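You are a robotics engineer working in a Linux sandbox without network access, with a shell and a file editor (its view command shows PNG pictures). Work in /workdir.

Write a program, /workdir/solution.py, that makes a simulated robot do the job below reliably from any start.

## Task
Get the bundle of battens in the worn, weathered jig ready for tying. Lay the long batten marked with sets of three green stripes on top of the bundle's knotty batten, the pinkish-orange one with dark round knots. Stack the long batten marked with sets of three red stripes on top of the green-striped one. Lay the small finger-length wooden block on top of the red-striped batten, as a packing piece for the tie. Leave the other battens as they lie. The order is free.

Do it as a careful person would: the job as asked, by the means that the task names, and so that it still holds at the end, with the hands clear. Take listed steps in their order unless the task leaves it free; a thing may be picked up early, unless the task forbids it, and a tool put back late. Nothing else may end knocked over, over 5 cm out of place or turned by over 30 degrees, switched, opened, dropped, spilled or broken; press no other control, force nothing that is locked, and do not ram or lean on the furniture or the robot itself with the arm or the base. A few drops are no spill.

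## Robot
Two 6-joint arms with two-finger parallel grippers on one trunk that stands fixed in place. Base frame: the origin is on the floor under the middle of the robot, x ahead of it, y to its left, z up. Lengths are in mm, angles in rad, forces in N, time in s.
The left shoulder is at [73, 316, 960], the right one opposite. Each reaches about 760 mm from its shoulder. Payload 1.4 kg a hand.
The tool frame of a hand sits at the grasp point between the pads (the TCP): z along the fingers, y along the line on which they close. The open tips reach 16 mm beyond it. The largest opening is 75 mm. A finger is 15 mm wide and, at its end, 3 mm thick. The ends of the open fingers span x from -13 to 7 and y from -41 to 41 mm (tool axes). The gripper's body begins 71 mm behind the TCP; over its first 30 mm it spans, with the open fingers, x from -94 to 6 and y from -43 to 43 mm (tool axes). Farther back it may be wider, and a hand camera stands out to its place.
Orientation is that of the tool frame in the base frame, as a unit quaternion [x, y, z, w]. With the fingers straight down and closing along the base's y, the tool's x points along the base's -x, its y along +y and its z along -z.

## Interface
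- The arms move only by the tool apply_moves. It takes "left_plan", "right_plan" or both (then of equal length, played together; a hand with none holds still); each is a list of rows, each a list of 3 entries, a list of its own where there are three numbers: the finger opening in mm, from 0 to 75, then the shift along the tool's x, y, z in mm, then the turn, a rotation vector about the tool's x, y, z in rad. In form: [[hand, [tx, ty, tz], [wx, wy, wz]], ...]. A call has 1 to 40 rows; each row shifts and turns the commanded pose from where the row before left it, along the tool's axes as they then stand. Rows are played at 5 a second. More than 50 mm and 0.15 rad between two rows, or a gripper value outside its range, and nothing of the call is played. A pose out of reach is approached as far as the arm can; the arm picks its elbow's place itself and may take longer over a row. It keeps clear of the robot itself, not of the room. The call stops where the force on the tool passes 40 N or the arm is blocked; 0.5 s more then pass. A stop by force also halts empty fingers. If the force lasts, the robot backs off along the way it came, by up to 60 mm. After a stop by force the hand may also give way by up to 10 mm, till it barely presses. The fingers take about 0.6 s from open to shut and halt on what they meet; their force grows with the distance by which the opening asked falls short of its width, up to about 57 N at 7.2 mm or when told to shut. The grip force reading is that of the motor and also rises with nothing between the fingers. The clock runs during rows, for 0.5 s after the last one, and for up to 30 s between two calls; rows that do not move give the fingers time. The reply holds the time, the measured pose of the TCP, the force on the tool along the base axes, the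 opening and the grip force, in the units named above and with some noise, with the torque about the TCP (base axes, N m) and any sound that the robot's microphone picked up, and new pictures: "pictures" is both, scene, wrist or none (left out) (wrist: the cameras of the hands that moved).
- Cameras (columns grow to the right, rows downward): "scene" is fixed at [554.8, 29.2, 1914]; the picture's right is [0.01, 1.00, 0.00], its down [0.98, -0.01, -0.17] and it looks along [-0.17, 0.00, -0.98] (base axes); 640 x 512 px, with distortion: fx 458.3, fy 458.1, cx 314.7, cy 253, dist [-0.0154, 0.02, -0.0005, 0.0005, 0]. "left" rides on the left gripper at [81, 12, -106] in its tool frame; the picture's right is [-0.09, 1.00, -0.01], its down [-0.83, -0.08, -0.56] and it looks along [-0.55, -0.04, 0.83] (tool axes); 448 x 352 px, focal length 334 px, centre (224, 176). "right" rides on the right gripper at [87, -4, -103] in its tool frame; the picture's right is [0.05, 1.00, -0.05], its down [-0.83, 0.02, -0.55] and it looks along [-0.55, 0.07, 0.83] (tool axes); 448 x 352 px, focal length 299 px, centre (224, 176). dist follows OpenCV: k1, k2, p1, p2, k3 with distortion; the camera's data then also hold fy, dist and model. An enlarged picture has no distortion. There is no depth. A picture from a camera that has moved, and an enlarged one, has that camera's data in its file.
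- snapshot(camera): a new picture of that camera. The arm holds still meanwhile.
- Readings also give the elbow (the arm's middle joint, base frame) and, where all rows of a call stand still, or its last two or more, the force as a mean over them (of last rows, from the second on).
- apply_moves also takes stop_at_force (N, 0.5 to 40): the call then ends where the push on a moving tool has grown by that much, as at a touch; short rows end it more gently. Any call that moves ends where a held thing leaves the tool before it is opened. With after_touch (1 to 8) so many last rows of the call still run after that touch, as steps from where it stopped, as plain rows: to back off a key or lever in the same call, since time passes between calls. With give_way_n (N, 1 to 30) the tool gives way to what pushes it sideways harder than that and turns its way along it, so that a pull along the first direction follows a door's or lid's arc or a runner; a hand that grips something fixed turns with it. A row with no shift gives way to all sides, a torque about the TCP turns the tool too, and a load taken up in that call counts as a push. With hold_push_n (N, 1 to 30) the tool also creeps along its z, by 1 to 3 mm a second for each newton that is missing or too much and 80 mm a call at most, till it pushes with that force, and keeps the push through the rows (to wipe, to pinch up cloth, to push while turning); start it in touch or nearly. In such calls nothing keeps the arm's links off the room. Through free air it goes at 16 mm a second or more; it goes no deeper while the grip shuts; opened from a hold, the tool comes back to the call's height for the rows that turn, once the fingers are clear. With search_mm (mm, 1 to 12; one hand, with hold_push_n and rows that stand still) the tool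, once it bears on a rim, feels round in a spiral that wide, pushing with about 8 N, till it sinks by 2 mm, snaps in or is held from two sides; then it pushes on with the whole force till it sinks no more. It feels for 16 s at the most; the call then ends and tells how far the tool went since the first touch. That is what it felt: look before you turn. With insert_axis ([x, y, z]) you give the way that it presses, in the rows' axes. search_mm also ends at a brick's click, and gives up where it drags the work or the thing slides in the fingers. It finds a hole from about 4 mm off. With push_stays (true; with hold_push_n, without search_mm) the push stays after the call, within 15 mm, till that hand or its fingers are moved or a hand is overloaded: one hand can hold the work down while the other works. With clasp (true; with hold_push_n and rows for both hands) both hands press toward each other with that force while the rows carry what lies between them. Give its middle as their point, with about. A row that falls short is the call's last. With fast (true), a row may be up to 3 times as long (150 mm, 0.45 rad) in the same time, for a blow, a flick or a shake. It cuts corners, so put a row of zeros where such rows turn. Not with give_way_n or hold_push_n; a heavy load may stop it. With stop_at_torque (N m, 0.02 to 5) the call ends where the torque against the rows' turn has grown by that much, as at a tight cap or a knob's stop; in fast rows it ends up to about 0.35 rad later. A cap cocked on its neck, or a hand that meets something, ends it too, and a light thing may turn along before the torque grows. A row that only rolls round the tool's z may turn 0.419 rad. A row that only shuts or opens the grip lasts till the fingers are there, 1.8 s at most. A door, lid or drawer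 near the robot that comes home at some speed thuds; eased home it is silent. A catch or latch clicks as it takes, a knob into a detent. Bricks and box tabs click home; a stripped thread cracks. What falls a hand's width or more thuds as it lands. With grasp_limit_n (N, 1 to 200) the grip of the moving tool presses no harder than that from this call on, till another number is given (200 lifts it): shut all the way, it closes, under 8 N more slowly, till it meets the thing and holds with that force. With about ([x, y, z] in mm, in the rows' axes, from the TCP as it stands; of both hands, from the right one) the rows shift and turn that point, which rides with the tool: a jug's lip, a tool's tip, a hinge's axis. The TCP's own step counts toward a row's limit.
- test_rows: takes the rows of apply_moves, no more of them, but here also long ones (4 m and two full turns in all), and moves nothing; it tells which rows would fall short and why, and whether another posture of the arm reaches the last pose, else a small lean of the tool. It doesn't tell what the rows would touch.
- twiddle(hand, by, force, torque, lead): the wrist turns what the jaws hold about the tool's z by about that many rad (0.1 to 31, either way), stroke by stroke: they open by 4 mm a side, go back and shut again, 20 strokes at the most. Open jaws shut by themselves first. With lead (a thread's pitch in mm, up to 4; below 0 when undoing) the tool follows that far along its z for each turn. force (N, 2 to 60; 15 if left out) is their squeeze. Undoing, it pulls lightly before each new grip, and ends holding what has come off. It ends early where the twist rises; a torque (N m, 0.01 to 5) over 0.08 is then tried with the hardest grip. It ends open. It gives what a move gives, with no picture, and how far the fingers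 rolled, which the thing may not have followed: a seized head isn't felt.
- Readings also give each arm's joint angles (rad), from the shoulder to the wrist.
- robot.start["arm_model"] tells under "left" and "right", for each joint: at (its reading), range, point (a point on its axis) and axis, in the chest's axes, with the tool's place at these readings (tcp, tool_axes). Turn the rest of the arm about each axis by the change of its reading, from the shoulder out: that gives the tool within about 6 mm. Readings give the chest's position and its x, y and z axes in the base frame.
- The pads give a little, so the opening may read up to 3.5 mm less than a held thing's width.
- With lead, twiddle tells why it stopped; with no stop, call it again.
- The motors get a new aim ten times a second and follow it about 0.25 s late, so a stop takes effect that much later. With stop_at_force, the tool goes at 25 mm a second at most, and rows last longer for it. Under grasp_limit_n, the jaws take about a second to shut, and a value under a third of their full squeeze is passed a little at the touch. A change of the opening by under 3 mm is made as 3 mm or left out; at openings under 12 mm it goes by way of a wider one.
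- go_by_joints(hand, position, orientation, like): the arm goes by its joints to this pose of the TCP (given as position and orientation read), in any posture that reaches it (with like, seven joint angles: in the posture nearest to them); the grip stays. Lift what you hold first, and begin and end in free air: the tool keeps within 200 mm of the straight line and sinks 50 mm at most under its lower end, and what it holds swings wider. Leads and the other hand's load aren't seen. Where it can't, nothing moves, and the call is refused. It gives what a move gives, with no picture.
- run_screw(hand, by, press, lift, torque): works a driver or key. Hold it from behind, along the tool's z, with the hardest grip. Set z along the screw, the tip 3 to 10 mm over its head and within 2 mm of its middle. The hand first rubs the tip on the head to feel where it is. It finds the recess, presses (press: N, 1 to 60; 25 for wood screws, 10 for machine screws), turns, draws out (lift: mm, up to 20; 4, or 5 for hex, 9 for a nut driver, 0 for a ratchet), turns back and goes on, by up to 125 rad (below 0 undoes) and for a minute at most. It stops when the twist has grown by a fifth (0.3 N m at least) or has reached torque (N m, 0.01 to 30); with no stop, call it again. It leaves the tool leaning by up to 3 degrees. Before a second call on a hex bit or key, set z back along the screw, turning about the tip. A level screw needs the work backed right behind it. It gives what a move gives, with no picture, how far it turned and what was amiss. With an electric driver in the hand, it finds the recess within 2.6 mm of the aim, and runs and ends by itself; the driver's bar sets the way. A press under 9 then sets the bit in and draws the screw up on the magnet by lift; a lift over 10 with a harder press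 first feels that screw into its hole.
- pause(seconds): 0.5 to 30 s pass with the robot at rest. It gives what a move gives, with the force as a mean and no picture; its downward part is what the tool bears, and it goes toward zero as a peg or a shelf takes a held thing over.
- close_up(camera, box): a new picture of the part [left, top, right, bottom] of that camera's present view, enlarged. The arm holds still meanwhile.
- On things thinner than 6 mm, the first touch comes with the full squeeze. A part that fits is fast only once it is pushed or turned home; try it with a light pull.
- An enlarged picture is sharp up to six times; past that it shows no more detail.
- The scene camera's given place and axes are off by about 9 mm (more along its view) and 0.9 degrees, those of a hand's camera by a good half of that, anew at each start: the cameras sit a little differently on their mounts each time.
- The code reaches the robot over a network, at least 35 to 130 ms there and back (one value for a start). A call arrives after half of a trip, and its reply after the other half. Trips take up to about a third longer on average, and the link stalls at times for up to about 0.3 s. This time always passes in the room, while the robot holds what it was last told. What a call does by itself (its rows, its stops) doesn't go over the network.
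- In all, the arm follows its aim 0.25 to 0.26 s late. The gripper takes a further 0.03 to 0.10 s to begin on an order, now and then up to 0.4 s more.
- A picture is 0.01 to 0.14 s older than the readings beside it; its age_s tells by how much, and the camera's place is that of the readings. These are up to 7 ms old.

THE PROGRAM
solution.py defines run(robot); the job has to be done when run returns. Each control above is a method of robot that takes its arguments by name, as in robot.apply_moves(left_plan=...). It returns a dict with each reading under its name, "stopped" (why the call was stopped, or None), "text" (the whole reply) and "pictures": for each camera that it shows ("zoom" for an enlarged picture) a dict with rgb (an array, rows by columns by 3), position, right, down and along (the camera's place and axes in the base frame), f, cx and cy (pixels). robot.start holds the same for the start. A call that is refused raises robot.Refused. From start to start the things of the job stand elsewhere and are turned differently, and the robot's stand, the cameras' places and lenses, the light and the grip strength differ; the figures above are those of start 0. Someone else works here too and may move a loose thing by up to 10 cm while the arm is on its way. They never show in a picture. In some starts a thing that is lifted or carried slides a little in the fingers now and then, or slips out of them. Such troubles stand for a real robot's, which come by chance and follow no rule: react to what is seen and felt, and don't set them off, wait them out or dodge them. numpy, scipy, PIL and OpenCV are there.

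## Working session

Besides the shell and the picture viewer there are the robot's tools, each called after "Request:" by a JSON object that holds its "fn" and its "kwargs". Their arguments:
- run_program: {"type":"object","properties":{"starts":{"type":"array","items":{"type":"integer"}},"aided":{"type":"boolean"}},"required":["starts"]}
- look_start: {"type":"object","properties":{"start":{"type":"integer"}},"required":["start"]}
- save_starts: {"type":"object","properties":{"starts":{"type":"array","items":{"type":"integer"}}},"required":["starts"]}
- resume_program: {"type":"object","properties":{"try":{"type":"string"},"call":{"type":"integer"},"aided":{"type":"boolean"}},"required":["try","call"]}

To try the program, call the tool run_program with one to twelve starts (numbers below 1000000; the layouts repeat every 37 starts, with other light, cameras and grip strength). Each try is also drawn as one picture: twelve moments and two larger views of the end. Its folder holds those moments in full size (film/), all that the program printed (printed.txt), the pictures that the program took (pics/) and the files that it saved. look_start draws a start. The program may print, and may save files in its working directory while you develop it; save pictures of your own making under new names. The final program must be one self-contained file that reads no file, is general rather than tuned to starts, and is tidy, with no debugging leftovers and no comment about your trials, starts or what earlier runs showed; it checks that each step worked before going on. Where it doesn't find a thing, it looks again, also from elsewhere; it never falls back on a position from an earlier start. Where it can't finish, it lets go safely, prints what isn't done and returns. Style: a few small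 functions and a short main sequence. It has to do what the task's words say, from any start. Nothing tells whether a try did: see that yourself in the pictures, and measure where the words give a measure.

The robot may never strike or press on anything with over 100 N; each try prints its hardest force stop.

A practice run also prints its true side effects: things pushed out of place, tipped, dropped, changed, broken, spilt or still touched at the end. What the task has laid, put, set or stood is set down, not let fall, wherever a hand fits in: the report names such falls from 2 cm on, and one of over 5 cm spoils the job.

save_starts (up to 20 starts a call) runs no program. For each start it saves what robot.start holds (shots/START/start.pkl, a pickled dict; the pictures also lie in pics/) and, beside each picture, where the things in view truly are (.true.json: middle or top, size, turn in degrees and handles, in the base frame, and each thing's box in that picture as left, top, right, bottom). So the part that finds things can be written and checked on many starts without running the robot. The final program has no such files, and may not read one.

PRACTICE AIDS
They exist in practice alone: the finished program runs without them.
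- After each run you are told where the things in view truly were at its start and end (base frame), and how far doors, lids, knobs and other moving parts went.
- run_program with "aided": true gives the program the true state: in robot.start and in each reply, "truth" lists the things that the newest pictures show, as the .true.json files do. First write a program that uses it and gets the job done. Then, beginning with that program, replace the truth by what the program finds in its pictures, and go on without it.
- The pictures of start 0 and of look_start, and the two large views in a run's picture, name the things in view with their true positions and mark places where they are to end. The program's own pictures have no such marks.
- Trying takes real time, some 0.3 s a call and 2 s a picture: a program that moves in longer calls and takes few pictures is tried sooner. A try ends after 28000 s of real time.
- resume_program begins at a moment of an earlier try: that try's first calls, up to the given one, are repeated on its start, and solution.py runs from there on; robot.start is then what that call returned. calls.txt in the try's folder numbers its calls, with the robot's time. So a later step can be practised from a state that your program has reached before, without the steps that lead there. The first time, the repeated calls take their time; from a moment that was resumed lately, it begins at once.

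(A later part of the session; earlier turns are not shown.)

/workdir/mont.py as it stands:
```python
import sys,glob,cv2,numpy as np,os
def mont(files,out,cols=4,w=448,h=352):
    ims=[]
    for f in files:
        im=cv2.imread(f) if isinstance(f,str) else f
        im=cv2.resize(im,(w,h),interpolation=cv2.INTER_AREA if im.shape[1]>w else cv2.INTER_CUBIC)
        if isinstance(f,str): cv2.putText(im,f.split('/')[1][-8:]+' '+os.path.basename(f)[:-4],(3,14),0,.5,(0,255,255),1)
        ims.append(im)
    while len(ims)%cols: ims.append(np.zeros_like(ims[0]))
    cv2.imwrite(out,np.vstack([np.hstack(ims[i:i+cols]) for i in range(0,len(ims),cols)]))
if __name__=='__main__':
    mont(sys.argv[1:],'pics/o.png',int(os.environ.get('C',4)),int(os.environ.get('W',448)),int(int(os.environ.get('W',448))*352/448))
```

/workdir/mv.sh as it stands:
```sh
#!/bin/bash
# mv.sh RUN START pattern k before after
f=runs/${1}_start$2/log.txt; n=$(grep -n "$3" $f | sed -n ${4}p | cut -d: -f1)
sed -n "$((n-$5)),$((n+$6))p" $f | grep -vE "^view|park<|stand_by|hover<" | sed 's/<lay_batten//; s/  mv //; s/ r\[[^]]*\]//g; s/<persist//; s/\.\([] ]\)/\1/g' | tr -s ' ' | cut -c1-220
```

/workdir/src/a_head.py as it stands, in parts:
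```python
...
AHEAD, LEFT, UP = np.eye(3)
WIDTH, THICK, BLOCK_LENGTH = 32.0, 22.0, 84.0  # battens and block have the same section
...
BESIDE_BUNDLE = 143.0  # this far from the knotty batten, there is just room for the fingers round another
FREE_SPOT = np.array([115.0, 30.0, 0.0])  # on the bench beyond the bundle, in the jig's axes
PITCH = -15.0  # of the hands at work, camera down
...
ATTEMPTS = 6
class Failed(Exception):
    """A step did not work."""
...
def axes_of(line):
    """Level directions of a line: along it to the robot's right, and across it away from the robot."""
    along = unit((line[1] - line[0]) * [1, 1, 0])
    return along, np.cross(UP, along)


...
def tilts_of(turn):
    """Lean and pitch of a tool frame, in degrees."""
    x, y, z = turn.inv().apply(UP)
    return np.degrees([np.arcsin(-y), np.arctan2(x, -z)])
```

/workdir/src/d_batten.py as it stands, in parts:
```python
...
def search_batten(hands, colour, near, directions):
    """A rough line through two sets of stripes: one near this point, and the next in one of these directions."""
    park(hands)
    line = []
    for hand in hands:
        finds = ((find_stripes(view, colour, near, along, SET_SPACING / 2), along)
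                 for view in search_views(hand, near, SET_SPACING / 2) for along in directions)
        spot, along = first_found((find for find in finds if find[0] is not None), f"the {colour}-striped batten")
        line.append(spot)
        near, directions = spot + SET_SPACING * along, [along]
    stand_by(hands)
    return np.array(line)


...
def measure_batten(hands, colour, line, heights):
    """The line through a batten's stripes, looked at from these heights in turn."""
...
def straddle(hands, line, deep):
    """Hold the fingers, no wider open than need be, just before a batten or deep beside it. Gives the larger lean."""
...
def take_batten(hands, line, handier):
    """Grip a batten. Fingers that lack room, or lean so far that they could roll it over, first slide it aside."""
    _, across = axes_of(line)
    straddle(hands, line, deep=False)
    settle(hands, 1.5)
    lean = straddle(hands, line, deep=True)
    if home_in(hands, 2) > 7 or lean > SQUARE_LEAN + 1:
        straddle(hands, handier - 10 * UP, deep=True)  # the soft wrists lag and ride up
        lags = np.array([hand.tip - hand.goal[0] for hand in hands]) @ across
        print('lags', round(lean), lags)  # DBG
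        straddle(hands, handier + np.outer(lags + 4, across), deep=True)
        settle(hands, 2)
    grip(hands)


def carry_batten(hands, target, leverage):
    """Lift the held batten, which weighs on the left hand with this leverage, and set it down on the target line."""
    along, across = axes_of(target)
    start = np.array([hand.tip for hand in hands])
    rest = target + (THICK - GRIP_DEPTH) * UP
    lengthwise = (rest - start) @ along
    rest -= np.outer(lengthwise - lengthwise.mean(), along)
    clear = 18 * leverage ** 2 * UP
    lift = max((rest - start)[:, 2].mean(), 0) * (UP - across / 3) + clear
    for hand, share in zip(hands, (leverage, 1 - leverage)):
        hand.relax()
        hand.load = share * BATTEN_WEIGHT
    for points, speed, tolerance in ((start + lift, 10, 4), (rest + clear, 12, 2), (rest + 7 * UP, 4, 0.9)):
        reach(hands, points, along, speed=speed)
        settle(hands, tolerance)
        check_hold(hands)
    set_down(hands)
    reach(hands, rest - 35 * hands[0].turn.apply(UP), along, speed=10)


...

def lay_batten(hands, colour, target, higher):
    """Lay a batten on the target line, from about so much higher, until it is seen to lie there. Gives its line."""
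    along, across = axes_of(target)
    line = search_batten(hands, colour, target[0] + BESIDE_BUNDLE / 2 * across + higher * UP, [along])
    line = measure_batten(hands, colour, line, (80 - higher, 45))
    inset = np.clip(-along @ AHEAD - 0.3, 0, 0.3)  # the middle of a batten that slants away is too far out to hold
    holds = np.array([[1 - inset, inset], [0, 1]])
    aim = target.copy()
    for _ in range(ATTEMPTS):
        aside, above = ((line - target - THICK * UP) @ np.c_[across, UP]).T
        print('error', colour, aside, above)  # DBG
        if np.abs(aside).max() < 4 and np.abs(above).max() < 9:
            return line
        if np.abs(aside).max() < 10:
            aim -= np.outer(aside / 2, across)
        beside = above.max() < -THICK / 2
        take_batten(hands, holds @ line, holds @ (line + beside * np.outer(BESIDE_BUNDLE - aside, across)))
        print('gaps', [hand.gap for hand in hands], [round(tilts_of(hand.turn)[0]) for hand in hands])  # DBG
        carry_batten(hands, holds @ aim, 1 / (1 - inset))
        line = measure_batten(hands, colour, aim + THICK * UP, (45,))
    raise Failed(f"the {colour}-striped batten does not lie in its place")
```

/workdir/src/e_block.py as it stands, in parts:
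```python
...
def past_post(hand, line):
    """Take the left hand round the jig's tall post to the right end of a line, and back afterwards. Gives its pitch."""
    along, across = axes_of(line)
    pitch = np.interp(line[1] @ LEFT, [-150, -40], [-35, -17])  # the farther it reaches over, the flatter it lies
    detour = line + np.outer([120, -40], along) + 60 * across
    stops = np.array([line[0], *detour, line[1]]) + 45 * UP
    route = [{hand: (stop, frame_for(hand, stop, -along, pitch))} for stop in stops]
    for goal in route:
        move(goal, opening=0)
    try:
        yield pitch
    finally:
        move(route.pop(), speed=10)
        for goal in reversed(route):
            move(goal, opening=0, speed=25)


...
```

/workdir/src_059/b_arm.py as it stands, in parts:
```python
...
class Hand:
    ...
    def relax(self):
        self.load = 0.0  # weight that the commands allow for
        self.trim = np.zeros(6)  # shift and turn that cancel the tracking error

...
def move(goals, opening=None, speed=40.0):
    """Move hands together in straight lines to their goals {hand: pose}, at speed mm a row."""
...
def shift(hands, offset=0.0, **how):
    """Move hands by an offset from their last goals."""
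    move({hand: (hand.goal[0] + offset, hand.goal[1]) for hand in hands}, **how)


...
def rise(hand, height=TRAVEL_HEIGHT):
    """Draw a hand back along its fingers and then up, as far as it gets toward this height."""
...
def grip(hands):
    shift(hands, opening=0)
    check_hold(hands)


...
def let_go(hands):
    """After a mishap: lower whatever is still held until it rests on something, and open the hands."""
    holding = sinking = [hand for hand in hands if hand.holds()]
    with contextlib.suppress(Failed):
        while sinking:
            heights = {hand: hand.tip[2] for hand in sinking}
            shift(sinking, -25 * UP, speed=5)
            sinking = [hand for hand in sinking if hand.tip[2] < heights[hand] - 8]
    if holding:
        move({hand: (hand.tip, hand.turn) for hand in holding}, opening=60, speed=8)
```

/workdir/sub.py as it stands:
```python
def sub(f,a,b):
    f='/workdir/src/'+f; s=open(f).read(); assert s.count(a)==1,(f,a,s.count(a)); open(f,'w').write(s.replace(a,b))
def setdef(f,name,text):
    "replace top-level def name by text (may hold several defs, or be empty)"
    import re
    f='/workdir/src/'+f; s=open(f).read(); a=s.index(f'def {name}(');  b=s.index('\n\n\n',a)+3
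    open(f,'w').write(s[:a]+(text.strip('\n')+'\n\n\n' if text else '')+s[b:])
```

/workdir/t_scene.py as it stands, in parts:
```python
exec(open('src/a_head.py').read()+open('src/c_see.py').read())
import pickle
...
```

```bash
cd /workdir && cat > ed.py <<'E'
from sub import *
setdef('d_batten.py','lay_batten','''
def move_batten(hands, line, target):
    """Move a batten onto the target line, or half way, onto the bundle, if it needs a new grip. Gives its new line."""
    along, across = axes_of(target)
    aside, above = ((line - target) @ np.c_[across, UP]).T
    beside = above.max() < -THICK / 2
    inset = np.clip(-along @ AHEAD - 0.3, 0, 0.3 if beside else POST_INSET)  # if it slants away, hold it nearer
    if inset > POST_INSET:
        target = target + (2 * WIDTH + 2) * across + (above.mean() + THICK) * UP
    holds = np.array([[1 - inset, inset], [0, 1]])
    take_batten(hands, holds @ line, holds @ (line + beside * np.outer(BESIDE_BUNDLE - aside, across)))
    print('gaps', [hand.gap for hand in hands], [round(tilts_of(hand.turn)[0]) for hand in hands])  # DBG
    carry_batten(hands, holds @ target, 1 / (1 - inset))
    return target + THICK * UP


def lay_batten(hands, colour, target, higher):
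    """Lay a batten on the target line, from about so much higher, until it is seen to lie there. Gives its line."""
    along, across = axes_of(target)
    line = search_batten(hands, colour, target[0] + BESIDE_BUNDLE / 2 * across + higher * UP, [along])
    line = measure_batten(hands, colour, line, (80 - higher, 45))
    aim = target.copy()
    for _ in range(ATTEMPTS):
        aside, above = ((line - target - THICK * UP) @ np.c_[across, UP]).T
        print('error', colour, aside, above)  # DBG
        if np.abs(aside).max() < 4 and np.abs(above).max() < 9:
            return line
        if np.abs(aside).max() < 10:
            aim -= np.outer(aside / 2, across)
        line = measure_batten(hands, colour, move_batten(hands, line, aim), (45,))
    raise Failed(f"the {colour}-striped batten does not lie in its place")
''')
sub('a_head.py','FREE_SPOT =','''POST_INSET = 0.2  # farther along a line than this share, the left hand's camera would meet the jig's post
FREE_SPOT =''')
sub('e_block.py','''    detour = line + np.outer([120, -40], along) + 60 * across
    stops = np.array([line[0], *detour, line[1]]) + 45 * UP
''','''    stops = line[[0, 0, 1, 1]] + np.dot([[50, 0], [120, 60], [-40, 60], [0, 0]], [along, across]) + 45 * UP
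''')
sub('b_arm.py','''    holding = sinking = [hand for hand in hands if hand.holds()]
''','''    holding = sinking = [hand for hand in hands if hand.holds()]
    for hand in hands:
        hand.relax()
''')
sub('b_arm.py','''        move({hand: (hand.tip, hand.turn) for hand in holding}, opening=60, speed=8)
''','''        move({hand: (hand.tip, hand.turn) for hand in holding}, speed=8)  # take the pressure off first
        shift(holding, opening=60)
''')
sub('b_arm.py','''    for hand in hands:
        hand.relax()
        rise(hand)
''','''    for hand in hands:
        rise(hand)
''')
E
python ed.py && ./build.sh && awk 'length>120 && !/DBG/' src/[a-y]*.py
```

```text
1059 solution.py
```

Request:
{"fn": "run_program", "kwargs": {"starts": [63,100,137,322,359]}}

```text
start 63: the program ran to its end; ended at 479 s after 316 calls; force stops 0; side effects: batten was pushed out of place; picture: runs/062_start63/film.png
truly, at the start (base frame, mm): green-marked batten middle [711.0, 297.0, 882.0], turned -128.0 degrees; knotty batten middle [649.0, 330.0, 860.0], turned -129.0 degrees; red-marked batten middle [752.0, 254.0, 838.0], turned -128.0 degrees; short batten end middle [379.0, -367.0, 778.0], turned -35.0 degrees; wooden batten middle [651.0, 333.0, 838.0], turned -129.0 degrees; wooden batten middle [677.0, 312.0, 860.0], turned -129.0 degrees; wooden batten middle [698.0, 286.0, 838.0], turned -129.0 degrees; wooden batten middle [709.0, 300.0, 860.0], turned -129.0 degrees
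truly, at the end (base frame, mm): green-marked batten middle [659.0, 343.0, 882.0], turned -129.0 degrees; knotty batten middle [646.0, 332.0, 860.0], turned -129.0 degrees; red-marked batten middle [780.0, 241.0, 838.0], turned -126.0 degrees; short batten end middle [379.0, -367.0, 778.0], turned -35.0 degrees

start 100: the program ran to its end; ended at 665 s after 409 calls; force stops 0; side effects: none; picture: runs/062_start100/film.png
truly, at the start (base frame, mm): green-marked batten middle [711.0, 298.0, 884.0], turned -128.0 degrees; knotty batten middle [649.0, 330.0, 862.0], turned -129.0 degrees; red-marked batten middle [752.0, 254.0, 840.0], turned -128.0 degrees; short batten end middle [379.0, -367.0, 780.0], turned -35.0 degrees; wooden batten middle [651.0, 333.0, 840.0], turned -129.0 degrees; wooden batten middle [677.0, 312.0, 862.0], turned -129.0 degrees; wooden batten middle [698.0, 286.0, 840.0], turned -129.0 degrees; wooden batten middle [709.0, 301.0, 862.0], turned -129.0 degrees
truly, at the end (base frame, mm): green-marked batten middle [660.0, 343.0, 884.0], turned -129.0 degrees; knotty batten middle [648.0, 330.0, 862.0], turned -129.0 degrees; red-marked batten middle [656.0, 345.0, 906.0], turned -129.0 degrees; short batten end middle [648.0, 353.0, 928.0], turned -136.0 degrees

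start 137: the program ran to its end; ended at 584 s after 360 calls; force stops 0; side effects: none; picture: runs/062_start137/film.png
truly, at the start (base frame, mm): green-marked batten middle [711.0, 298.0, 881.0], turned -128.0 degrees; knotty batten middle [649.0, 330.0, 859.0], turned -129.0 degrees; red-marked batten middle [752.0, 254.0, 837.0], turned -128.0 degrees; short batten end middle [379.0, -367.0, 777.0], turned -35.0 degrees; wooden batten middle [651.0, 333.0, 837.0], turned -129.0 degrees; wooden batten middle [677.0, 312.0, 859.0], turned -129.0 degrees; wooden batten middle [698.0, 286.0, 837.0], turned -129.0 degrees; wooden batten middle [709.0, 301.0, 859.0], turned -129.0 degrees
truly, at the end (base frame, mm): green-marked batten middle [659.0, 339.0, 881.0], turned -129.0 degrees; knotty batten middle [648.0, 331.0, 859.0], turned -129.0 degrees; red-marked batten middle [658.0, 334.0, 903.0], turned -129.0 degrees; short batten end middle [667.0, 329.0, 925.0], turned -129.0 degrees

start 322: the program ran to its end; ended at 546 s after 316 calls; force stops 0; side effects: none; picture: runs/062_start322/film.png
truly, at the start (base frame, mm): green-marked batten middle [711.0, 298.0, 881.0], turned -128.0 degrees; knotty batten middle [649.0, 330.0, 859.0], turned -129.0 degrees; red-marked batten middle [752.0, 254.0, 837.0], turned -128.0 degrees; short batten end middle [379.0, -367.0, 777.0], turned -35.0 degrees; wooden batten middle [651.0, 333.0, 837.0], turned -129.0 degrees; wooden batten middle [677.0, 312.0, 859.0], turned -129.0 degrees; wooden batten middle [675.0, 309.0, 837.0], turned -129.0 degrees; wooden batten middle [698.0, 286.0, 837.0], turned -129.0 degrees; wooden batten middle [709.0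, 301.0, 859.0], turned -129.0 degrees
truly, at the end (base frame, mm): green-marked batten middle [657.0, 341.0, 881.0], turned -129.0 degrees; knotty batten middle [646.0, 332.0, 859.0], turned -129.0 degrees; red-marked batten middle [657.0, 339.0, 903.0], turned -129.0 degrees; short batten end middle [652.0, 348.0, 925.0], turned -132.0 degrees

start 359: the program ran to its end; ended at 479 s after 329 calls; force stops 0; side effects: none; picture: runs/062_start359/film.png
truly, at the start (base frame, mm): green-marked batten middle [711.0, 298.0, 881.0], turned -128.0 degrees; knotty batten middle [649.0, 330.0, 859.0], turned -129.0 degrees; red-marked batten middle [752.0, 254.0, 837.0], turned -128.0 degrees; short batten end middle [379.0, -367.0, 777.0], turned -35.0 degrees; wooden batten middle [651.0, 333.0, 837.0], turned -129.0 degrees; wooden batten middle [677.0, 312.0, 859.0], turned -129.0 degrees; wooden batten middle [675.0, 309.0, 837.0], turned -129.0 degrees; wooden batten middle [698.0, 286.0, 837.0], turned -129.0 degrees; wooden batten middle [709.0, 301.0, 859.0], turned -129.0 degrees
truly, at the end (base frame, mm): green-marked batten middle [657.0, 344.0, 881.0], turned -129.0 degrees; knotty batten middle [648.0, 330.0, 859.0], turned -129.0 degrees; red-marked batten middle [713.0, 295.0, 881.0], turned -130.0 degrees; short batten end middle [379.0, -367.0, 777.0], turned -35.0 degrees
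```

```bash
cd /workdir && for s in 63 100 137 322 359; do echo == $s; grep -E '^error|^lay_|^place_|^gaps|^lags' runs/062_start$s/log.txt | sed 's/error //; s/lay_batten: //' | cut -c1-60 | tr '\n' ';' | tr -s ' '; echo; done; ./mv.sh 062 63 'gaps' 1 0 10 | cut -c1-140
```

```text
== 63
green [66.6 74.6] [0.1 0.7];lags 18 [3. 1.8];gaps [31.8, 31.9] [19, 21];green [2.6 0.3] [0.8 1. ];red [125.2 134.2] [-67. -67.4];lags 20 [-1.7 9.3];a hand is held up;red [137.3 158.7] [-66.5 -67.7];lags 24 [ 7. 11.];gaps [38.4, 35.8] [26, 19];red [111.6 114.5] [-69.3 -68.1];lags 18 [-3.4 8.6];a hand is held up;red [153.4 191.3] [-66.1 -67.6];a hand is held up;red [154.4 191. ] [-65.3 -66.7];a hand is held up;red [154.2 191.4] [-66.4 -67.1];a hand is held up;red [154. 191.6] [-66.1 -66.7];a hand is held up;
== 100
green [68.6 74.2] [1.5 1. ];lags 22 [ 1.5 -0.7];gaps [32.1, 31.9] [23, 18];green [-3. -2.7] [0.1 0.9];red [130.7 136.6] [-65. -67.6];lags 22 [1.6 5.4];a hand is held up;red [135.9 146.4] [-64.7 -67.4];lags 24 [4.2 4.8];a hand is held up;red [137.8 153.3] [-64.5 -67.4];lags 24 [7.1 7.2];gaps [33.3, 32.8] [26, 18];red [60.5 59.7] [-22. -22.9];lags 20 [ 2.4 -0.5];gaps [35.1, 34.9] [22, 18];red [-0.9 -6.9] [-1.6 -0.5];gaps [31.8, 32.1] [9, 9];red [-2.6 -4.9] [-1.1 -0.7];gaps [31.8, 31.9] [9, 9];red [-1.2 -4. ] [-1.5 -0.8];
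== 137
green [69.8 73.7] [0.5 0.1];lags 20 [ 1.2 -0.4];gaps [32.3, 32.0] [23, 20];green [-1.3 -0.6] [1. 0.6];red [126.3 135.2] [-67.3 -67.5];lags 20 [0.7 6.6];a hand is held up;red [139.8 158.8] [-66. -67.4];lags 26 [ 8.6 13. ];gaps [34.3, 32.7] [26, 19];red [66.5 67.5] [-22.8 -22.9];lags 20 [ 3.9 -0.4];gaps [31.7, 32.0] [21, 19];a hand is held up;red [3. 0.3] [-1.8 -0.4];
== 322
green [68.1 74.5] [-0.2 0. ];lags 20 [ 2.9 -0.6];gaps [31.8, 31.8] [21, 19];green [ 0.9 -2.2] [-1.2 1. ];red [128. 136.5] [-65.2 -67.5];lags 20 [0.7 6.1];a hand is held up;red [136.3 154.4] [-65. -67.5];lags 24 [6.4 9.6];gaps [33.7, 32.9] [26, 19];red [65.2 62.7] [-22.6 -23.1];gaps [31.8, 31.8] [20, 19];red [ 3.7 -0.4] [ 0.8 -0.7];
== 359
green [73.1 74.8] [0.2 0.4];lags 22 [ 1.9 -0.6];gaps [32.0, 31.9] [25, 20];green [-3.2 -2. ] [-1. 0.5];red [134.8 136.3] [-64.2 -67.1];lags 22 [3.4 5. ];a hand is held up;red [138.1 153.8] [-64. -67.4];lags 24 [7.1 7. ];a hand is held up;red [139.2 156.7] [-64.4 -67.1];lags 26 [9.4 9.8];a hand is held up;red [141.2 160.8] [-64.1 -67.2];lags 26 [11.5 12.7];a hand is held up;red [143.7 163.6] [-64.2 -67.1];lags 26 [12.8 12.7];a hand is held up;red [144.3 164.1] [-64.3 -66.9];lags 26 [13.5 12.7];gaps [33.5, 32.5] [28, 19];a hand is held up;
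gaps [31.8, 31.9] [19, 21]
reach<carry_batten<move_batten | l [646 217 909] e[ -1.7 1.3 -14.1] t[0 0 0] ln-24 g31.8 | r [ 387 -110 913] e[ -2.2 -0.7 -10.9] t[0 0 0] ln
shift<home_in<settle | l [646 217 909] e[-2 -0 -3.4] t[ 1 -1 10] ln-24 g31.8 | r [ 387 -110 913] e[-2.5 -0.6 -1.6] t[2 1 8] ln-24 g31.8
reach<carry_batten<move_batten | l [581 267 898] e[ 1.1 -4.7 0.1] t[ 1 -1 10] ln-8 g31.8 | r [314 -53 907] e[-0.6 -7.2 -1.1] t[2 1 8] ln-8 g
shift<home_in<settle | l [581 267 898] e[-1.1 -2.3 2 ] t[ 0 2 10] ln-8 g31.8 | r [314 -53 907] e[-2.2 -5.3 2.1] t[2 6 8] ln-8 g31.8
shift<home_in<settle | l [581 267 898] e[-1.5 0.5 2.1] t[1 4 8] ln-8 g31.8 | r [314 -53 907] e[-1.7 -2.5 2.3] t[4 9 7] ln-8 g31.8
reach<carry_batten<move_batten | l [581 267 876] e[-2.7 4.3 12.4] t[1 4 8] ln-4 g31.8 | r [314 -53 886] e[-0.3 1.4 7.4] t[4 9 7] ln-4 g31.8
shift<home_in<settle | l [581 267 876] e[-1 4 9.3] t[ 3 1 -0] ln-4 g31.8 | r [314 -53 886] e[1 1.5 2.6] t[4 8 2] ln-4 g31.8
shift<home_in<settle | l [581 267 876] e[0.4 2.6 6.6] t[ 4 -2 -7] ln-4 g31.8 | r [314 -53 886] e[ 0.8 1.8 -1.1] t[ 3 7 -0] ln-4 g31.8
shift<home_in<settle | l [581 267 876] e[0.7 2.1 5.9] t[ 3 -4 -11] ln-4 g31.8 | r [314 -53 886] e[ 1.3 0.7 -2 ] t[2 6 1] ln-4 g31.8
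shift<home_in<settle | l [581 267 876] e[1.2 1.9 5.9] t[ 3 -5 -15] ln-4 g31.8 | r [314 -53 886] e[ 1.1 1.1 -1.9] t[2 5 2] ln-4 g31.8
```

```bash
cd /workdir && ./mv.sh 062 63 'error red' 2 0 48 | sed 's/shift<home_in<//; s/<move_batten//' | cut -c1-150; grep -A6 "gaps \[38.4" runs/062_start63/log.txt | head -0; grep -B4 -n "error red \[111" runs/062_start63/log.txt | grep view
```

```text
error red [137.3 158.7] [-66.5 -67.7]
straddle<take_batten | l [643 130 855] e[-0.3 0.3 -5.3] t[0 0 0] ln-24 g49.8 | r [ 421 -160 863] e[-3.2 -4.4 -2.8] t[0 0 0] ln-18 g49.8
settle | l [643 130 855] e[-3.1 0.6 -4.7] t[ 0 -0 4] ln-24 g49.8 | r [ 421 -160 863] e[ 0.4 -0.2 -0.4] t[2 3 2] ln-18 g49.8
settle | l [643 130 855] e[-1.2 0.5 -0.8] t[ 2 -1 7] ln-24 g49.8 | r [ 421 -160 863] e[0.9 1.1 1.2] t[2 3 2] ln-18 g49.8
straddle<take_batten | l [659 129 824] e[ 0.9 -1.4 13.3] t[ 2 -1 7] ln-24 g49.8 | r [ 433 -159 835] e[-0.5 3.1 1.6] t[2 3 2] ln-18 g49.8
take_batten | l [659 129 824] e[ 1.6 -0.7 8.9] t[ 2 0 -2] ln-24 g49.8 | r [ 433 -159 835] e[1.7 0.9 2.1] t[2 1 1] ln-18 g49.8
take_batten | l [659 129 824] e[ 3.6 -1.1 7.8] t[ 1 1 -9] ln-24 g49.7 | r [ 433 -159 835] e[2.6 0.7 1.6] t[ 1 0 -0] ln-18 g49.8
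take_batten | l [659 129 824] e[ 6.1 -2.2 6.2] t[ -2 2 -14] ln-24 g49.6 | r [ 433 -159 835] e[ 1.2 -0 -0.1] t[-1 -0 -1] ln-18 g49.8
take_batten | l [659 129 824] e[ 6.8 -2.3 6.4] t[ -6 3 -15] ln-24 g49.6 | r [ 433 -159 835] e[ 1.7 -1.4 -0.3] t[-2 -0 -1] ln-18 g49.8
take_batten | l [659 129 824] e[ 6.7 -2.6 6.9] t[-10 5 -15] ln-24 g49.4 | r [ 433 -159 835] e[ 1.4 -0.5 -0.3] t[-3 1 -1] ln-18 g49.8
straddle<take_batten | l [658 130 815] e[ 6.3 -3.3 13.9] t[-10 5 -15] ln-22 g49.4 | r [ 421 -149 825] e[10.6 -4.3 8 ] t[-3 1 -1] ln-18 g50.0
lags 24 [ 7 11]
straddle<take_batten | l [668 123 824] e[-1.1 0.6 4 ] t[-10 5 -15] ln-26 g49.6 | r [ 433 -158 835] e[-0.6 -0.6 -0.8] t[-3 1 -1] ln-18 g49.8
settle | l [668 123 824] e[-0.8 1.3 3.9] t[ -9 4 -15] ln-26 g49.6 | r [ 433 -158 835] e[-0.4 -0.7 -1.1] t[-2 1 -1] ln-18 g49.8
settle | l [668 123 824] e[-0.5 0.9 4.2] t[ -9 4 -15] ln-26 g49.6 | r [ 433 -158 835] e[-0.4 -0.2 -0.7] t[-2 2 0] ln-18 g49.8
settle | l [668 123 824] e[-0.5 0.8 4.2] t[ -8 3 -15] ln-26 g49.6 | r [ 433 -158 835] e[-1 0.1 -0.1] t[-2 2 1] ln-18 g49.8
settle | l [668 123 824] e[-0.3 0.3 4 ] t[ -8 2 -15] ln-26 g49.7 | r [ 433 -158 835] e[-0.8 -0.1 -0.1] t[-1 2 1] ln-18 g49.8
settle | l [668 123 824] e[-0.3 0.3 3.9] t[ -8 2 -15] ln-26 g49.7 | r [ 433 -158 835] e[-0.8 -0.1 -0.1] t[-1 2 1] ln-18 g49.8
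shift<grip<take_batten | l [668 123 824] e[-3.8 1.9 0.3] t[ -8 2 -15] ln-26 g38.4 | r [ 433 -158 835] e[ 3.3 -2 2.1] t[-1 2 1] ln-18 g35.8
gaps [38.4, 35.8] [26, 19]
reach<carry_batten | l [653 134 905] e[ -3.3 -0.7 -20.2] t[0 0 0] ln-30 g31.8 | r [ 425 -151 918] e[ -4.8 -1.6 -12.1] t[0 0 0] ln-30 g31.8
settle | l [653 134 905] e[-1.6 0.6 -7.3] t[ 2 0 14] ln-30 g31.8 | r [ 425 -151 918] e[-2.9 -0.5 -4.6] t[3 1 8] ln-30 g31.8
settle | l [653 134 905] e[0.9 1.8 1.3] t[ 3 0 15] ln-30 g31.8 | r [ 425 -151 918] e[ 0.5 0.7 -0.8] t[ 5 1 12] ln-30 g31.8
reach<carry_batten | l [600 184 907] e[ 0.3 -2 0.6] t[ 3 0 15] ln-16 g31.8 | r [365 -95 916] e[ 1.8 -6.2 2.9] t[ 5 1 12] ln-16 g31.8
settle | l [600 184 907] e[-0.9 0.2 1.4] t[ 3 2 15] ln-16 g31.8 | r [365 -95 916] e[-0.1 -3.6 3.4] t[ 4 6 10] ln-16 g31.8
settle | l [600 184 907] e[-1 0.7 1.2] t[ 4 1 14] ln-16 g31.8 | r [365 -95 916] e[-0.9 -2.1 3.2] t[4 8 7] ln-16 g31.8
settle | l [600 184 907] e[-1 0.8 1.1] t[ 4 1 13] ln-16 g31.8 | r [365 -95 916] e[-0.5 -1.5 2.2] t[ 5 10 5] ln-16 g31.8
reach<carry_batten | l [600 184 877] e[ 0 7.6 13.7] t[ 4 1 13] ln-12 g31.8 | r [365 -95 886] e[3.4 4.9 6.7] t[ 5 10 5] ln-12 g31.8
settle | l [600 184 877] e[-0.9 4.7 6.1] t[ 4 -4 3] ln-12 g31.8 | r [365 -95 886] e[2.8 2.6 3.2] t[2 6 0] ln-12 g31.8
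settle | l [600 184 877] e[1.5 3.5 5.4] t[ 5 -8 -1] ln-12 g31.8 | r [365 -95 886] e[3.6 2.7 2.8] t[ 0 5 -2] ln-12 g31.8
settle | l [600 184 877] e[3.2 2.8 5.8] t[ 4 -10 -5] ln-12 g31.8 | r [365 -95 886] e[4.5 2.3 2.6] t[-2 3 -4] ln-12 g31.8
settle | l [600 184 877] e[3.6 1.6 5.6] t[ 2 -10 -9] ln-12 g31.8 | r [365 -95 886] e[4.2 2 2.3] t[-5 1 -6] ln-12 g31.8
settle | l [600 184 877] e[3.4 1 5.2] t[ -1 -10 -13] ln-12 g31.8 | r [365 -95 886] e[3.6 1.5 2.2] t[-8 -0 -7] ln-12 g31.8
shift<set_down<carry_batten | l [600 184 870] e[ 3 -1.4 8.5] t[ -1 -10 -13] ln-12 g31.9 | r [365 -95 879] e[1.1 1.1 4.6] t[-8 -0 -7] ln-12 g31.9
right hand out of reach, approached as far as the arm can: row 1 (row 1: the arm can't take that pose from this posture; short by 0.0 mm and 0.07 rad)
reach<carry_batten | l [586 183 903] e[-1.7 -3.3 -8.6] t[0 0 0] ln-12 g45.8 | r [351 -96 911] e[-1.3 -4.5 -9.7] t[0 0 0] ln-12 g45.6
error red [111.6 114.5] [-69.3 -68.1]
straddle<take_batten | l [618 145 853] e[ 4 8.5 13.3] t[0 0 0] ln-18 g48.9 | r [ 385 -134 863] e[-5.5 1 3.5] t[0 0 0] ln-18 g48.9
settle | l [618 145 853] e[-2.4 2.1 3.4] t[-3 -6 -9] ln-18 g49.0 | r [ 385 -134 863] e[ 0.8 -1.7 -2.7] t[ 4 -1 -2] ln-18 g48.7
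settle | l [618 145 853] e[-3.1 0.2 -1.8] t[ -1 -7 -12] ln-18 g48.9 | r [ 385 -134 863] e[ 1.6 -2.3 -3.1] t[ 3 0 -1] ln-18 g48.7
settle | l [618 145 853] e[-2.6 -1.1 -3.4] t[ 1 -8 -10] ln-18 g48.9 | r [ 385 -134 863] e[ 1.5 -1.3 -2.7] t[2 2 2] ln-18 g48.7
settle | l [618 145 853] e[-1.5 -1.5 -4.8] t[ 3 -7 -8] ln-18 g48.9 | r [ 385 -134 863] e[ 0.8 -0.5 -0.7] t[1 3 4] ln-18 g48.7
settle | l [618 145 853] e[-1.3 -1.4 -5 ] t[ 4 -6 -5] ln-18 g48.9 | r [ 385 -134 863] e[ 0.8 -0.5 -0.6] t[1 3 4] ln-18 g48.7
straddle<take_batten | l [630 145 825] e[-4.9 -1.9 11.4] t[ 4 -6 -5] ln-18 g49.0 | r [ 397 -133 835] e[2.9 1.2 6.6] t[1 3 4] ln-18 g48.6
take_batten | l [630 145 825] e[-3.9 -1.3 10.5] t[ 7 -4 -13] ln-18 g49.1 | r [ 397 -133 835] e[3.4 1.4 6.3] t[-1 3 -1] ln-18 g48.7
take_batten | l [630 145 825] e[-1.4 -1.9 10.4] t[ 10 -3 -15] ln-18 g49.1 | r [ 397 -133 835] e[4.9 1.8 6.1] t[-4 2 -5] ln-18 g48.9
213-view 58 left
214-view 59 right
```

```bash
cd /workdir && python t2.py 062_start63:56,57,58,59,64,65 2>&1 | tail -2 || true; cat t2.py | head -20
```

```text
                                     ~~~~^^^^^^^^^^^^^^^^^^^^^^^^^^^^^^^^^^^^^^^^^^^^^^^^^^
FileNotFoundError: [Errno 2] No such file or directory: 'runs/062_startstart63/views.pkl'
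import pickle,sys,cv2
from mont import mont
ims=[]
for a in sys.argv[1:]:
    r,ks=a.split(':'); V=pickle.load(open(f'runs/{r.replace("_","_start")}/views.pkl','rb'))
    for k in ks.split(','):
        im=V[int(k)]['rgb'][...,::-1].copy(); cv2.putText(im,f'{r}:{k}',(3,14),0,.5,(0,255,255),1); ims.append(im)
mont(ims,'pics/o.png',min(4,len(ims)))
```

```bash
cd /workdir && python t2.py 062_63:56,57,58,59
```

```text
(no output)
```

View /workdir/pics/o.png

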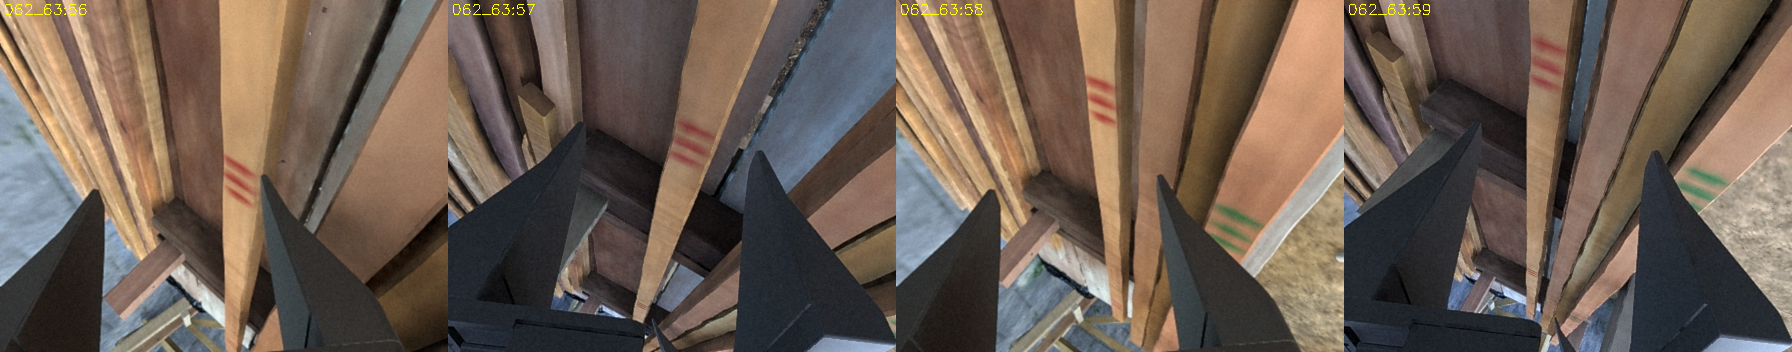

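```bash
cd /workdir && for s in 63 100 137 322 359; do echo == $s; grep -B1 "held up" runs/062_start$s/log.txt | grep mv | sed 's/ r\[[^]]*\]//g; s/  mv shift<home_in<//' | tr -s ' ' | cut -c1-130 | head -6; done
```

```text
== 63
settle | l [660. 128. 824.] e[ 1.3 1.2 14.1] t[-10. 1. -15.] ln-24 g49.7 | r [ 430. -159. 835.] e[-3.3 -1. 1.1] t[-2. 3. 3.] ln-18
settle | l [655. 125. 822.] e[7. 4.6 8.3] t[-10. -10. -15.] ln-24 g49.1 | r [ 429. -160. 835.] e[13.2 8.5 5.3] t[-10. -10. -15.] l
settle | l [661. 124. 856.] e[ 8.9 -0.8 11.9] t[-10. -9. -15.] ln-30 g50.7 | r [ 452. -174. 863.] e[1.6 0.2 5.3] t[ -4. 1. -15.] l
settle | l [661. 123. 856.] e[ 8.4 0.7 11.1] t[-10. -10. -15.] ln-30 g50.7 | r [ 451. -175. 864.] e[1.4 0.3 4.5] t[ 0. 1. -15.] ln
settle | l [661. 123. 856.] e[11.3 1.8 12. ] t[-10. -10. -15.] ln-30 g50.7 | r [ 452. -174. 864.] e[ 0.3 -0.2 4.5] t[ 2. 6. -15.] 
settle | l [661. 123. 856.] e[ 8.5 0.8 11.3] t[-10. -10. -15.] ln-30 g50.7 | r [ 452. -175. 864.] e[2.7 0.4 4.9] t[ -7. 0. -15.] l
== 100
settle | l [665. 131. 835.] e[ 0.8 0.3 10.2] t[-10. 1. -15.] ln-24 g49.7 | r [ 425. -152. 836.] e[ 0.2 -0.2 -0.3] t[0. 0. 1.] ln-1
settle | l [668. 130. 835.] e[ 0.7 0.7 10.6] t[-10. -0. -15.] ln-26 g49.7 | r [ 425. -151. 836.] e[ 0.1 -0.4 0.1] t[1. 2. 2.] ln-1
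== 137
settle | l [666. 130. 827.] e[ 1.7 0.6 13.7] t[-10. -0. -15.] ln-24 g49.5 | r [ 433. -157. 834.] e[0.6 0.6 0.2] t[-1. 1. 4.] ln-18
settle | l [585. 267. 902.] e[ 0.3 -1.7 11.1] t[ -9. -7. -15.] ln-8 g31.7 | r [316. -56. 908.] e[-0.8 -0.6 -1.3] t[-7. -1. 14.] ln
== 322
settle | l [662. 130. 829.] e[ 1.9 0.2 12. ] t[-10. 1. -15.] ln-24 g49.6 | r [ 425. -155. 834.] e[-0.2 1.2 0.3] t[ 4. 0. -0.] ln-1
== 359
settle | l [668. 126. 833.] e[ 2.2 0.2 15.4] t[-10. 1. -15.] ln-26 g49.6 | r [ 422. -155. 834.] e[-0.7 -0.1 -0.4] t[ 3. -0. 1.] ln
settle | l [671. 125. 833.] e[ 0.2 0.6 12.2] t[ -6. 5. -15.] ln-26 g50.7 | r [ 424. -155. 834.] e[0.2 0.6 0.3] t[ 1. -2. -0.] ln-1
settle | l [673. 123. 833.] e[ 1. -0.3 10.9] t[-10. 1. -15.] ln-26 g50.7 | r [ 427. -156. 834.] e[ 0.7 0. -0.6] t[ 1. -2. 4.] ln-1
settle | l [675. 122. 833.] e[-0.3 0.5 10.4] t[ -5. 4. -15.] ln-28 g50.7 | r [ 429. -158. 834.] e[0.2 0. 0.3] t[ 2. -3. 1.] ln-18 
settle | l [677. 121. 832.] e[ 0.1 0.3 10.3] t[ -5. 3. -15.] ln-28 g50.7 | r [ 429. -158. 834.] e[ 1.2 -0.2 0.1] t[-3. -5. 0.] ln-
settle | l [602. 184. 887.] e[ 4.3 -0.9 11.1] t[-10. -1. -15.] ln-12 g31.5 | r [358. -95. 886.] e[0.4 2.2 0.5] t[-6. -5. -1.] ln-1
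```

```bash
cd /workdir && cat > ed.py <<'E'
from sub import *
sub('d_batten.py','np.clip(-along @ AHEAD - 0.3, 0, 0.3 if beside','np.clip(-along @ AHEAD - 0.25, 0, 0.4 if beside')
sub('d_batten.py','(2 * WIDTH + 2) * across','1.75 * WIDTH * across')
sub('d_batten.py','clear = 18 * leverage ** 2 * UP','clear = 18 * min(leverage ** 2, 2) * UP')
E
python ed.py && ./build.sh && awk 'length>120 && !/DBG/' src/[a-y]*.py
```

```text
1059 solution.py
```

Request:
{"fn": "run_program", "kwargs": {"starts": [63,100,137,322,359]}}

```text
start 63: the program ran to its end; ended at 567 s after 359 calls; force stops 2, the hardest at 90 N; side effects: batten was pushed out of place; picture: runs/063_start63/film.png
truly, at the start (base frame, mm): green-marked batten middle [711.0, 297.0, 882.0], turned -128.0 degrees; knotty batten middle [649.0, 330.0, 860.0], turned -129.0 degrees; red-marked batten middle [752.0, 254.0, 838.0], turned -128.0 degrees; short batten end middle [379.0, -367.0, 778.0], turned -35.0 degrees; wooden batten middle [651.0, 333.0, 838.0], turned -129.0 degrees; wooden batten middle [677.0, 312.0, 860.0], turned -129.0 degrees; wooden batten middle [698.0, 286.0, 838.0], turned -129.0 degrees; wooden batten middle [709.0, 300.0, 860.0], turned -129.0 degrees
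truly, at the end (base frame, mm): green-marked batten middle [661.0, 341.0, 882.0], turned -129.0 degrees; knotty batten middle [647.0, 331.0, 860.0], turned -129.0 degrees; red-marked batten middle [722.0, 285.0, 865.0], turned -129.0 degrees; short batten end middle [379.0, -367.0, 778.0], turned -35.0 degrees

start 100: the program ran to its end; ended at 570 s after 345 calls; force stops 0; side effects: none; picture: runs/063_start100/film.png
truly, at the start (base frame, mm): green-marked batten middle [711.0, 298.0, 884.0], turned -128.0 degrees; knotty batten middle [649.0, 330.0, 862.0], turned -129.0 degrees; red-marked batten middle [752.0, 254.0, 840.0], turned -128.0 degrees; short batten end middle [379.0, -367.0, 780.0], turned -35.0 degrees; wooden batten middle [651.0, 333.0, 840.0], turned -129.0 degrees; wooden batten middle [677.0, 312.0, 862.0], turned -129.0 degrees; wooden batten middle [698.0, 286.0, 840.0], turned -129.0 degrees; wooden batten middle [709.0, 301.0, 862.0], turned -129.0 degrees
truly, at the end (base frame, mm): green-marked batten middle [659.0, 341.0, 884.0], turned -129.0 degrees; knotty batten middle [649.0, 330.0, 862.0], turned -129.0 degrees; red-marked batten middle [658.0, 342.0, 906.0], turned -129.0 degrees; short batten end middle [644.0, 342.0, 928.0], turned -126.0 degrees

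start 137: the program ran to its end; ended at 579 s after 344 calls; force stops 0; side effects: none; picture: runs/063_start137/film.png
truly, at the start (base frame, mm): green-marked batten middle [711.0, 298.0, 881.0], turned -128.0 degrees; knotty batten middle [649.0, 330.0, 859.0], turned -129.0 degrees; red-marked batten middle [752.0, 254.0, 837.0], turned -128.0 degrees; short batten end middle [379.0, -367.0, 777.0], turned -35.0 degrees; wooden batten middle [651.0, 333.0, 837.0], turned -129.0 degrees; wooden batten middle [677.0, 312.0, 859.0], turned -129.0 degrees; wooden batten middle [698.0, 286.0, 837.0], turned -129.0 degrees; wooden batten middle [709.0, 301.0, 859.0], turned -129.0 degrees
truly, at the end (base frame, mm): green-marked batten middle [656.0, 342.0, 881.0], turned -129.0 degrees; knotty batten middle [645.0, 333.0, 859.0], turned -129.0 degrees; red-marked batten middle [655.0, 340.0, 903.0], turned -129.0 degrees; short batten end middle [650.0, 342.0, 925.0], turned -131.0 degrees

start 322: the program ran to its end; ended at 509 s after 295 calls; force stops 0; side effects: none; picture: runs/063_start322/film.png
truly, at the start (base frame, mm): green-marked batten middle [711.0, 298.0, 881.0], turned -128.0 degrees; knotty batten middle [649.0, 330.0, 859.0], turned -129.0 degrees; red-marked batten middle [752.0, 254.0, 837.0], turned -128.0 degrees; short batten end middle [379.0, -367.0, 777.0], turned -35.0 degrees; wooden batten middle [651.0, 333.0, 837.0], turned -129.0 degrees; wooden batten middle [677.0, 312.0, 859.0], turned -129.0 degrees; wooden batten middle [675.0, 309.0, 837.0], turned -129.0 degrees; wooden batten middle [698.0, 286.0, 837.0], turned -129.0 degrees; wooden batten middle [709.0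, 301.0, 859.0], turned -129.0 degrees
truly, at the end (base frame, mm): green-marked batten middle [657.0, 342.0, 881.0], turned -129.0 degrees; knotty batten middle [649.0, 330.0, 859.0], turned -129.0 degrees; red-marked batten middle [656.0, 341.0, 903.0], turned -129.0 degrees; short batten end middle [648.0, 346.0, 925.0], turned -131.0 degrees

start 359: the program ran to its end; ended at 616 s after 379 calls; force stops 1, the hardest at 40 N; side effects: batten was pushed out of place; picture: runs/063_start359/film.png
truly, at the start (base frame, mm): green-marked batten middle [711.0, 298.0, 881.0], turned -128.0 degrees; knotty batten middle [649.0, 330.0, 859.0], turned -129.0 degrees; red-marked batten middle [752.0, 254.0, 837.0], turned -128.0 degrees; short batten end middle [379.0, -367.0, 777.0], turned -35.0 degrees; wooden batten middle [651.0, 333.0, 837.0], turned -129.0 degrees; wooden batten middle [677.0, 312.0, 859.0], turned -129.0 degrees; wooden batten middle [675.0, 309.0, 837.0], turned -129.0 degrees; wooden batten middle [698.0, 286.0, 837.0], turned -129.0 degrees; wooden batten middle [709.0, 301.0, 859.0], turned -129.0 degrees
truly, at the end (base frame, mm): green-marked batten middle [657.0, 340.0, 881.0], turned -130.0 degrees; knotty batten middle [645.0, 332.0, 859.0], turned -129.0 degrees; red-marked batten middle [753.0, 257.0, 842.0], turned -130.0 degrees; short batten end middle [379.0, -367.0, 777.0], turned -35.0 degrees
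```

```bash
cd /workdir && for s in 63 100 137 322 359; do echo == $s; grep -E '^error|^lay_|^place_|^gaps|^lags' runs/063_start$s/log.txt | sed 's/error //; s/lay_batten: //' | cut -c1-50 | tr '\n' ';' | tr -s ' '; echo; done; grep -B16 "^stopped.*90 N" runs/063_start63/log.txt | sed 's/ r\[[^]]*\]//g; s/  mv //; s/shift<home_in<//; s/ (the readings.*measured one//' | tr -s ' ' | cut -c1-250
```

```text
== 63
green [74.2 74.6] [-0.3 0.4];lags 20 [1.8 0.3];gaps [32.1, 31.9] [24, 21];green [-1.1 -2.7] [0.3 1.2];red [130.6 137.1] [-66.4 -67.6];lags 16 [ 7.6 14.1];gaps [33.5, 33.5] [20, 19];red [66.2 67.8] [-45.1 -44.8];a move was stopped: stopped in row 19 (right hand);red [162.4 225.3] [-51.1 -64. ];lags 32 [10.3 19. ];the fingers do not hold it;red [181.8 170.8] [-63.8 -68. ];lags 30 [22.3 18.1];gaps [38.2, 37.0] [29, 18];red [63.3 69.2] [-45.6 -45. ];a move was stopped: stopped in row 20 (right hand);red [78.8 93.6] [-42.6 -45.8];gaps [31.8, 31.9] [10, 11];the left hand does not see the red stripes;the red-striped batten was not found;the red-striped batten was not found;
== 100
green [70.5 73.3] [-0. 0.6];lags 22 [ 2.9 -0.6];gaps [31.8, 31.9] [23, 19];green [-3.7 -4.1] [-0.8 0.7];gaps [32.1, 32.2] [7, 6];green [-0.2 -0. ] [-1.2 0.4];red [128.6 133.7] [-64.8 -66.9];lags 16 [1.6 1.5];gaps [32.6, 33.3] [20, 18];red [47.2 52.7] [-22.2 -22.6];lags 18 [6.8 2.6];gaps [33.2, 33.6] [18, 18];red [-2. -5.4] [ 0.1 -0.5];gaps [31.8, 32.1] [11, 11];red [-0.8 -1.1] [-0.4 -0.7];
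== 137
green [71.7 73.3] [ 0.6 -0. ];lags 22 [ 3. -0.7];gaps [31.7, 32.0] [24, 19];green [ 0. -5.5] [-0.1 1. ];gaps [31.7, 32.0] [9, 8];green [-0.8 -3.8] [-0.6 0.9];red [130.6 138.3] [-64.1 -67.5];lags 18 [2.7 4.5];gaps [32.0, 32.0] [19, 17];red [48.1 54.6] [-21.9 -22.9];gaps [31.7, 32.0] [17, 16];red [-1.8 -7. ] [ 0.7 -0.6];gaps [32.0, 32.0] [9, 9];red [-0.7 -1.5] [ 0.2 -0.5];
== 322
green [72.3 74.8] [0.2 0.1];lags 20 [ 2.4 -1. ];gaps [32.2, 31.8] [24, 21];green [-1.4 -0.1] [-0.3 0.7];red [129.8 134. ] [-66.7 -67.6];lags 16 [2.8 7.3];gaps [32.9, 32.9] [20, 19];a hand is held up;red [50.7 56.8] [-23.1 -23. ];gaps [32.2, 31.8] [16, 15];red [-1. -2.9] [-1.3 -0.7];
== 359
green [72.8 72.6] [1.2 0.4];lags 22 [ 2.5 -0.1];gaps [31.9, 31.8] [23, 20];green [ 0. -3.1] [-0.1 1. ];red [131.8 135.8] [-65.3 -67.9];a hand is held up;red [136.2 135.3] [-65.6 -68.2];lags 20 [11.4 -4.5];a hand is held up;red [144.4 162.7] [-65.2 -68.8];lags 22 [13.8 11.7];gaps [32.4, 31.9] [21, 18];red [63.2 65.3] [-44.6 -45. ];a move was stopped: stopped in row 17 (left hand):;red [142.7 114.8] [-65.1 -67.6];lags 20 [ 1. -4.8];gaps [32.2, 31.9] [22, 19];red [65.3 69.8] [-44.5 -45.1];lags 6 [ 6.6 -6.2];a hand is held up;red [109.4 129.1] [-65.3 -68. ];gaps [31.8, 31.9] [17, 16];red [159.9 165.6] [-68.8 -70. ];lags 24 [8.5 5.7];gaps [32.2, 32.0] [22, 18];the left hand does not see the red stripes;the red-striped batten was not found;
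shift<set_down<carry_batten | l [561. 160. 877.] e[0.6 0.2 8.2] t[ 0. 2. -15.] ln-6 g31.8 | r [354. -89. 881.] e[0. 0.4 4.8] t[-2. 5. 2.] ln-6 g31.8
shift<set_down<carry_batten | l [561. 160. 877.] e[0.6 0.2 9. ] t[ 0. 2. -15.] ln-6 g45.8 | r [354. -89. 881.] e[-1. 2.2 4.3] t[-2. 5. 2.] ln-6 g45.8
reach<carry_batten<move_batten | l [552. 156. 910.] e[-1.7 -1.2 2.4] t[0. 0. 0.] ln-6 g45.8 | r [345. -94. 914.] e[-3.6 -4.2 -6.5] t[0. 0. 0.] ln-6 g45.8
reach<hover<measure_batten | l [665. 285. 935.] e[-1.2 -2.6 18. ] t[0. 0. 0.] ln-32 g74.8 | r [ 325. -124. 941.] e[ 1.7 -2.5 -2.5] t[0. 0. 0.] ln-18 g74.8
view 75 left
view 76 right
error red [63.3 69.2] [-45.6 -45. ]
straddle<take_batten<move_batten | l [562. 150. 880.] e[ 0.5 -2.3 15.9] t[0. 0. 0.] ln-6 g45.8 | r [ 358. -101. 884.] e[-5. -5. -1.3] t[0. 0. 0.] ln-6 g45.8
settle | l [562. 150. 880.] e[-0.8 -0.9 4. ] t[ -0. 2. -11.] ln-6 g45.8 | r [ 358. -101. 884.] e[-0.8 -2.7 -0.6] t[4. 4. 1.] ln-6 g45.8
settle | l [562. 150. 880.] e[ 0.6 -0.5 2.1] t[ 0. 2. -14.] ln-6 g45.8 | r [ 358. -101. 884.] e[ 0. -1.9 -1. ] t[4. 5. 1.] ln-6 g45.8
straddle<take_batten<move_batten | l [569. 154. 854.] e[-2.3 -4.3 21.1] t[ 0. 2. -14.] ln-6 g45.9 | r [364. -98. 858.] e[-3. -3.1 18.4] t[4. 5. 1.] ln-6 g45.8
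take_batten | l [569. 154. 854.] e[-2.3 -4. 20.9] t[ 2. 5. -15.] ln-6 g45.8 | r [364. -98. 858.] e[-3.3 -2.7 17.3] t[ 6. 8. -12.] ln-6 g45.6
take_batten | l [569. 154. 854.] e[-2. -3.6 21.1] t[ 3. 8. -15.] ln-6 g45.9 | r [364. -98. 858.] e[-2.9 -2.9 17. ] t[ 8. 10. -15.] ln-6 g45.6
take_batten | l [569. 154. 854.] e[-2. -3.4 21. ] t[ 5. 10. -15.] ln-6 g45.8 | r [364. -98. 858.] e[-2.7 -3. 16.9] t[ 10. 10. -15.] ln-6 g45.6
take_batten | l [569. 154. 854.] e[-0.6 -3.2 20.9] t[ 6. 10. -15.] ln-6 g45.8 | r [364. -98. 858.] e[-2.6 -2.8 17. ] t[ 10. 10. -15.] ln-6 g45.6
take_batten | l [569. 154. 854.] e[-0.1 -3. 21.3] t[ 7. 10. -15.] ln-6 g45.9 | r [364. -98. 858.] e[-2.4 -2.7 17. ] t[ 10. 10. -15.] ln-6 g45.6
stopped in row 20 (right hand): the force on the tool passed its limit at 90 Nstraddle<take_batten<move_batten | l [630. 104. 842.] e[ 8.1 13.6 18. ] t[0. 0. 0.] ln-22 g49.7 | r [ 422. -145. 848.] e[-31.7 35.6 8.1] t[0. 0. 0.] ln-18 g49.8
```

```bash
cd /workdir && cat > ed.py <<'E'
from sub import *
sub('d_batten.py','''        straddle(hands, handier - 10 * UP, deep=True)  # the soft wrists lag and ride up
''','''        for hand in hands:
            hand.trim = hand.trim.clip(-5, 5)
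        deeper = ((line - handier) @ across).clip(-8, 10)  # pulling fingers ride up; pushing ones must spare the bundle
        straddle(hands, handier - np.outer(deeper, UP), deep=True)
''')
E
python ed.py && ./build.sh && awk 'length>120 && !/DBG/' src/[a-y]*.py
```

```text
1062 solution.py
```

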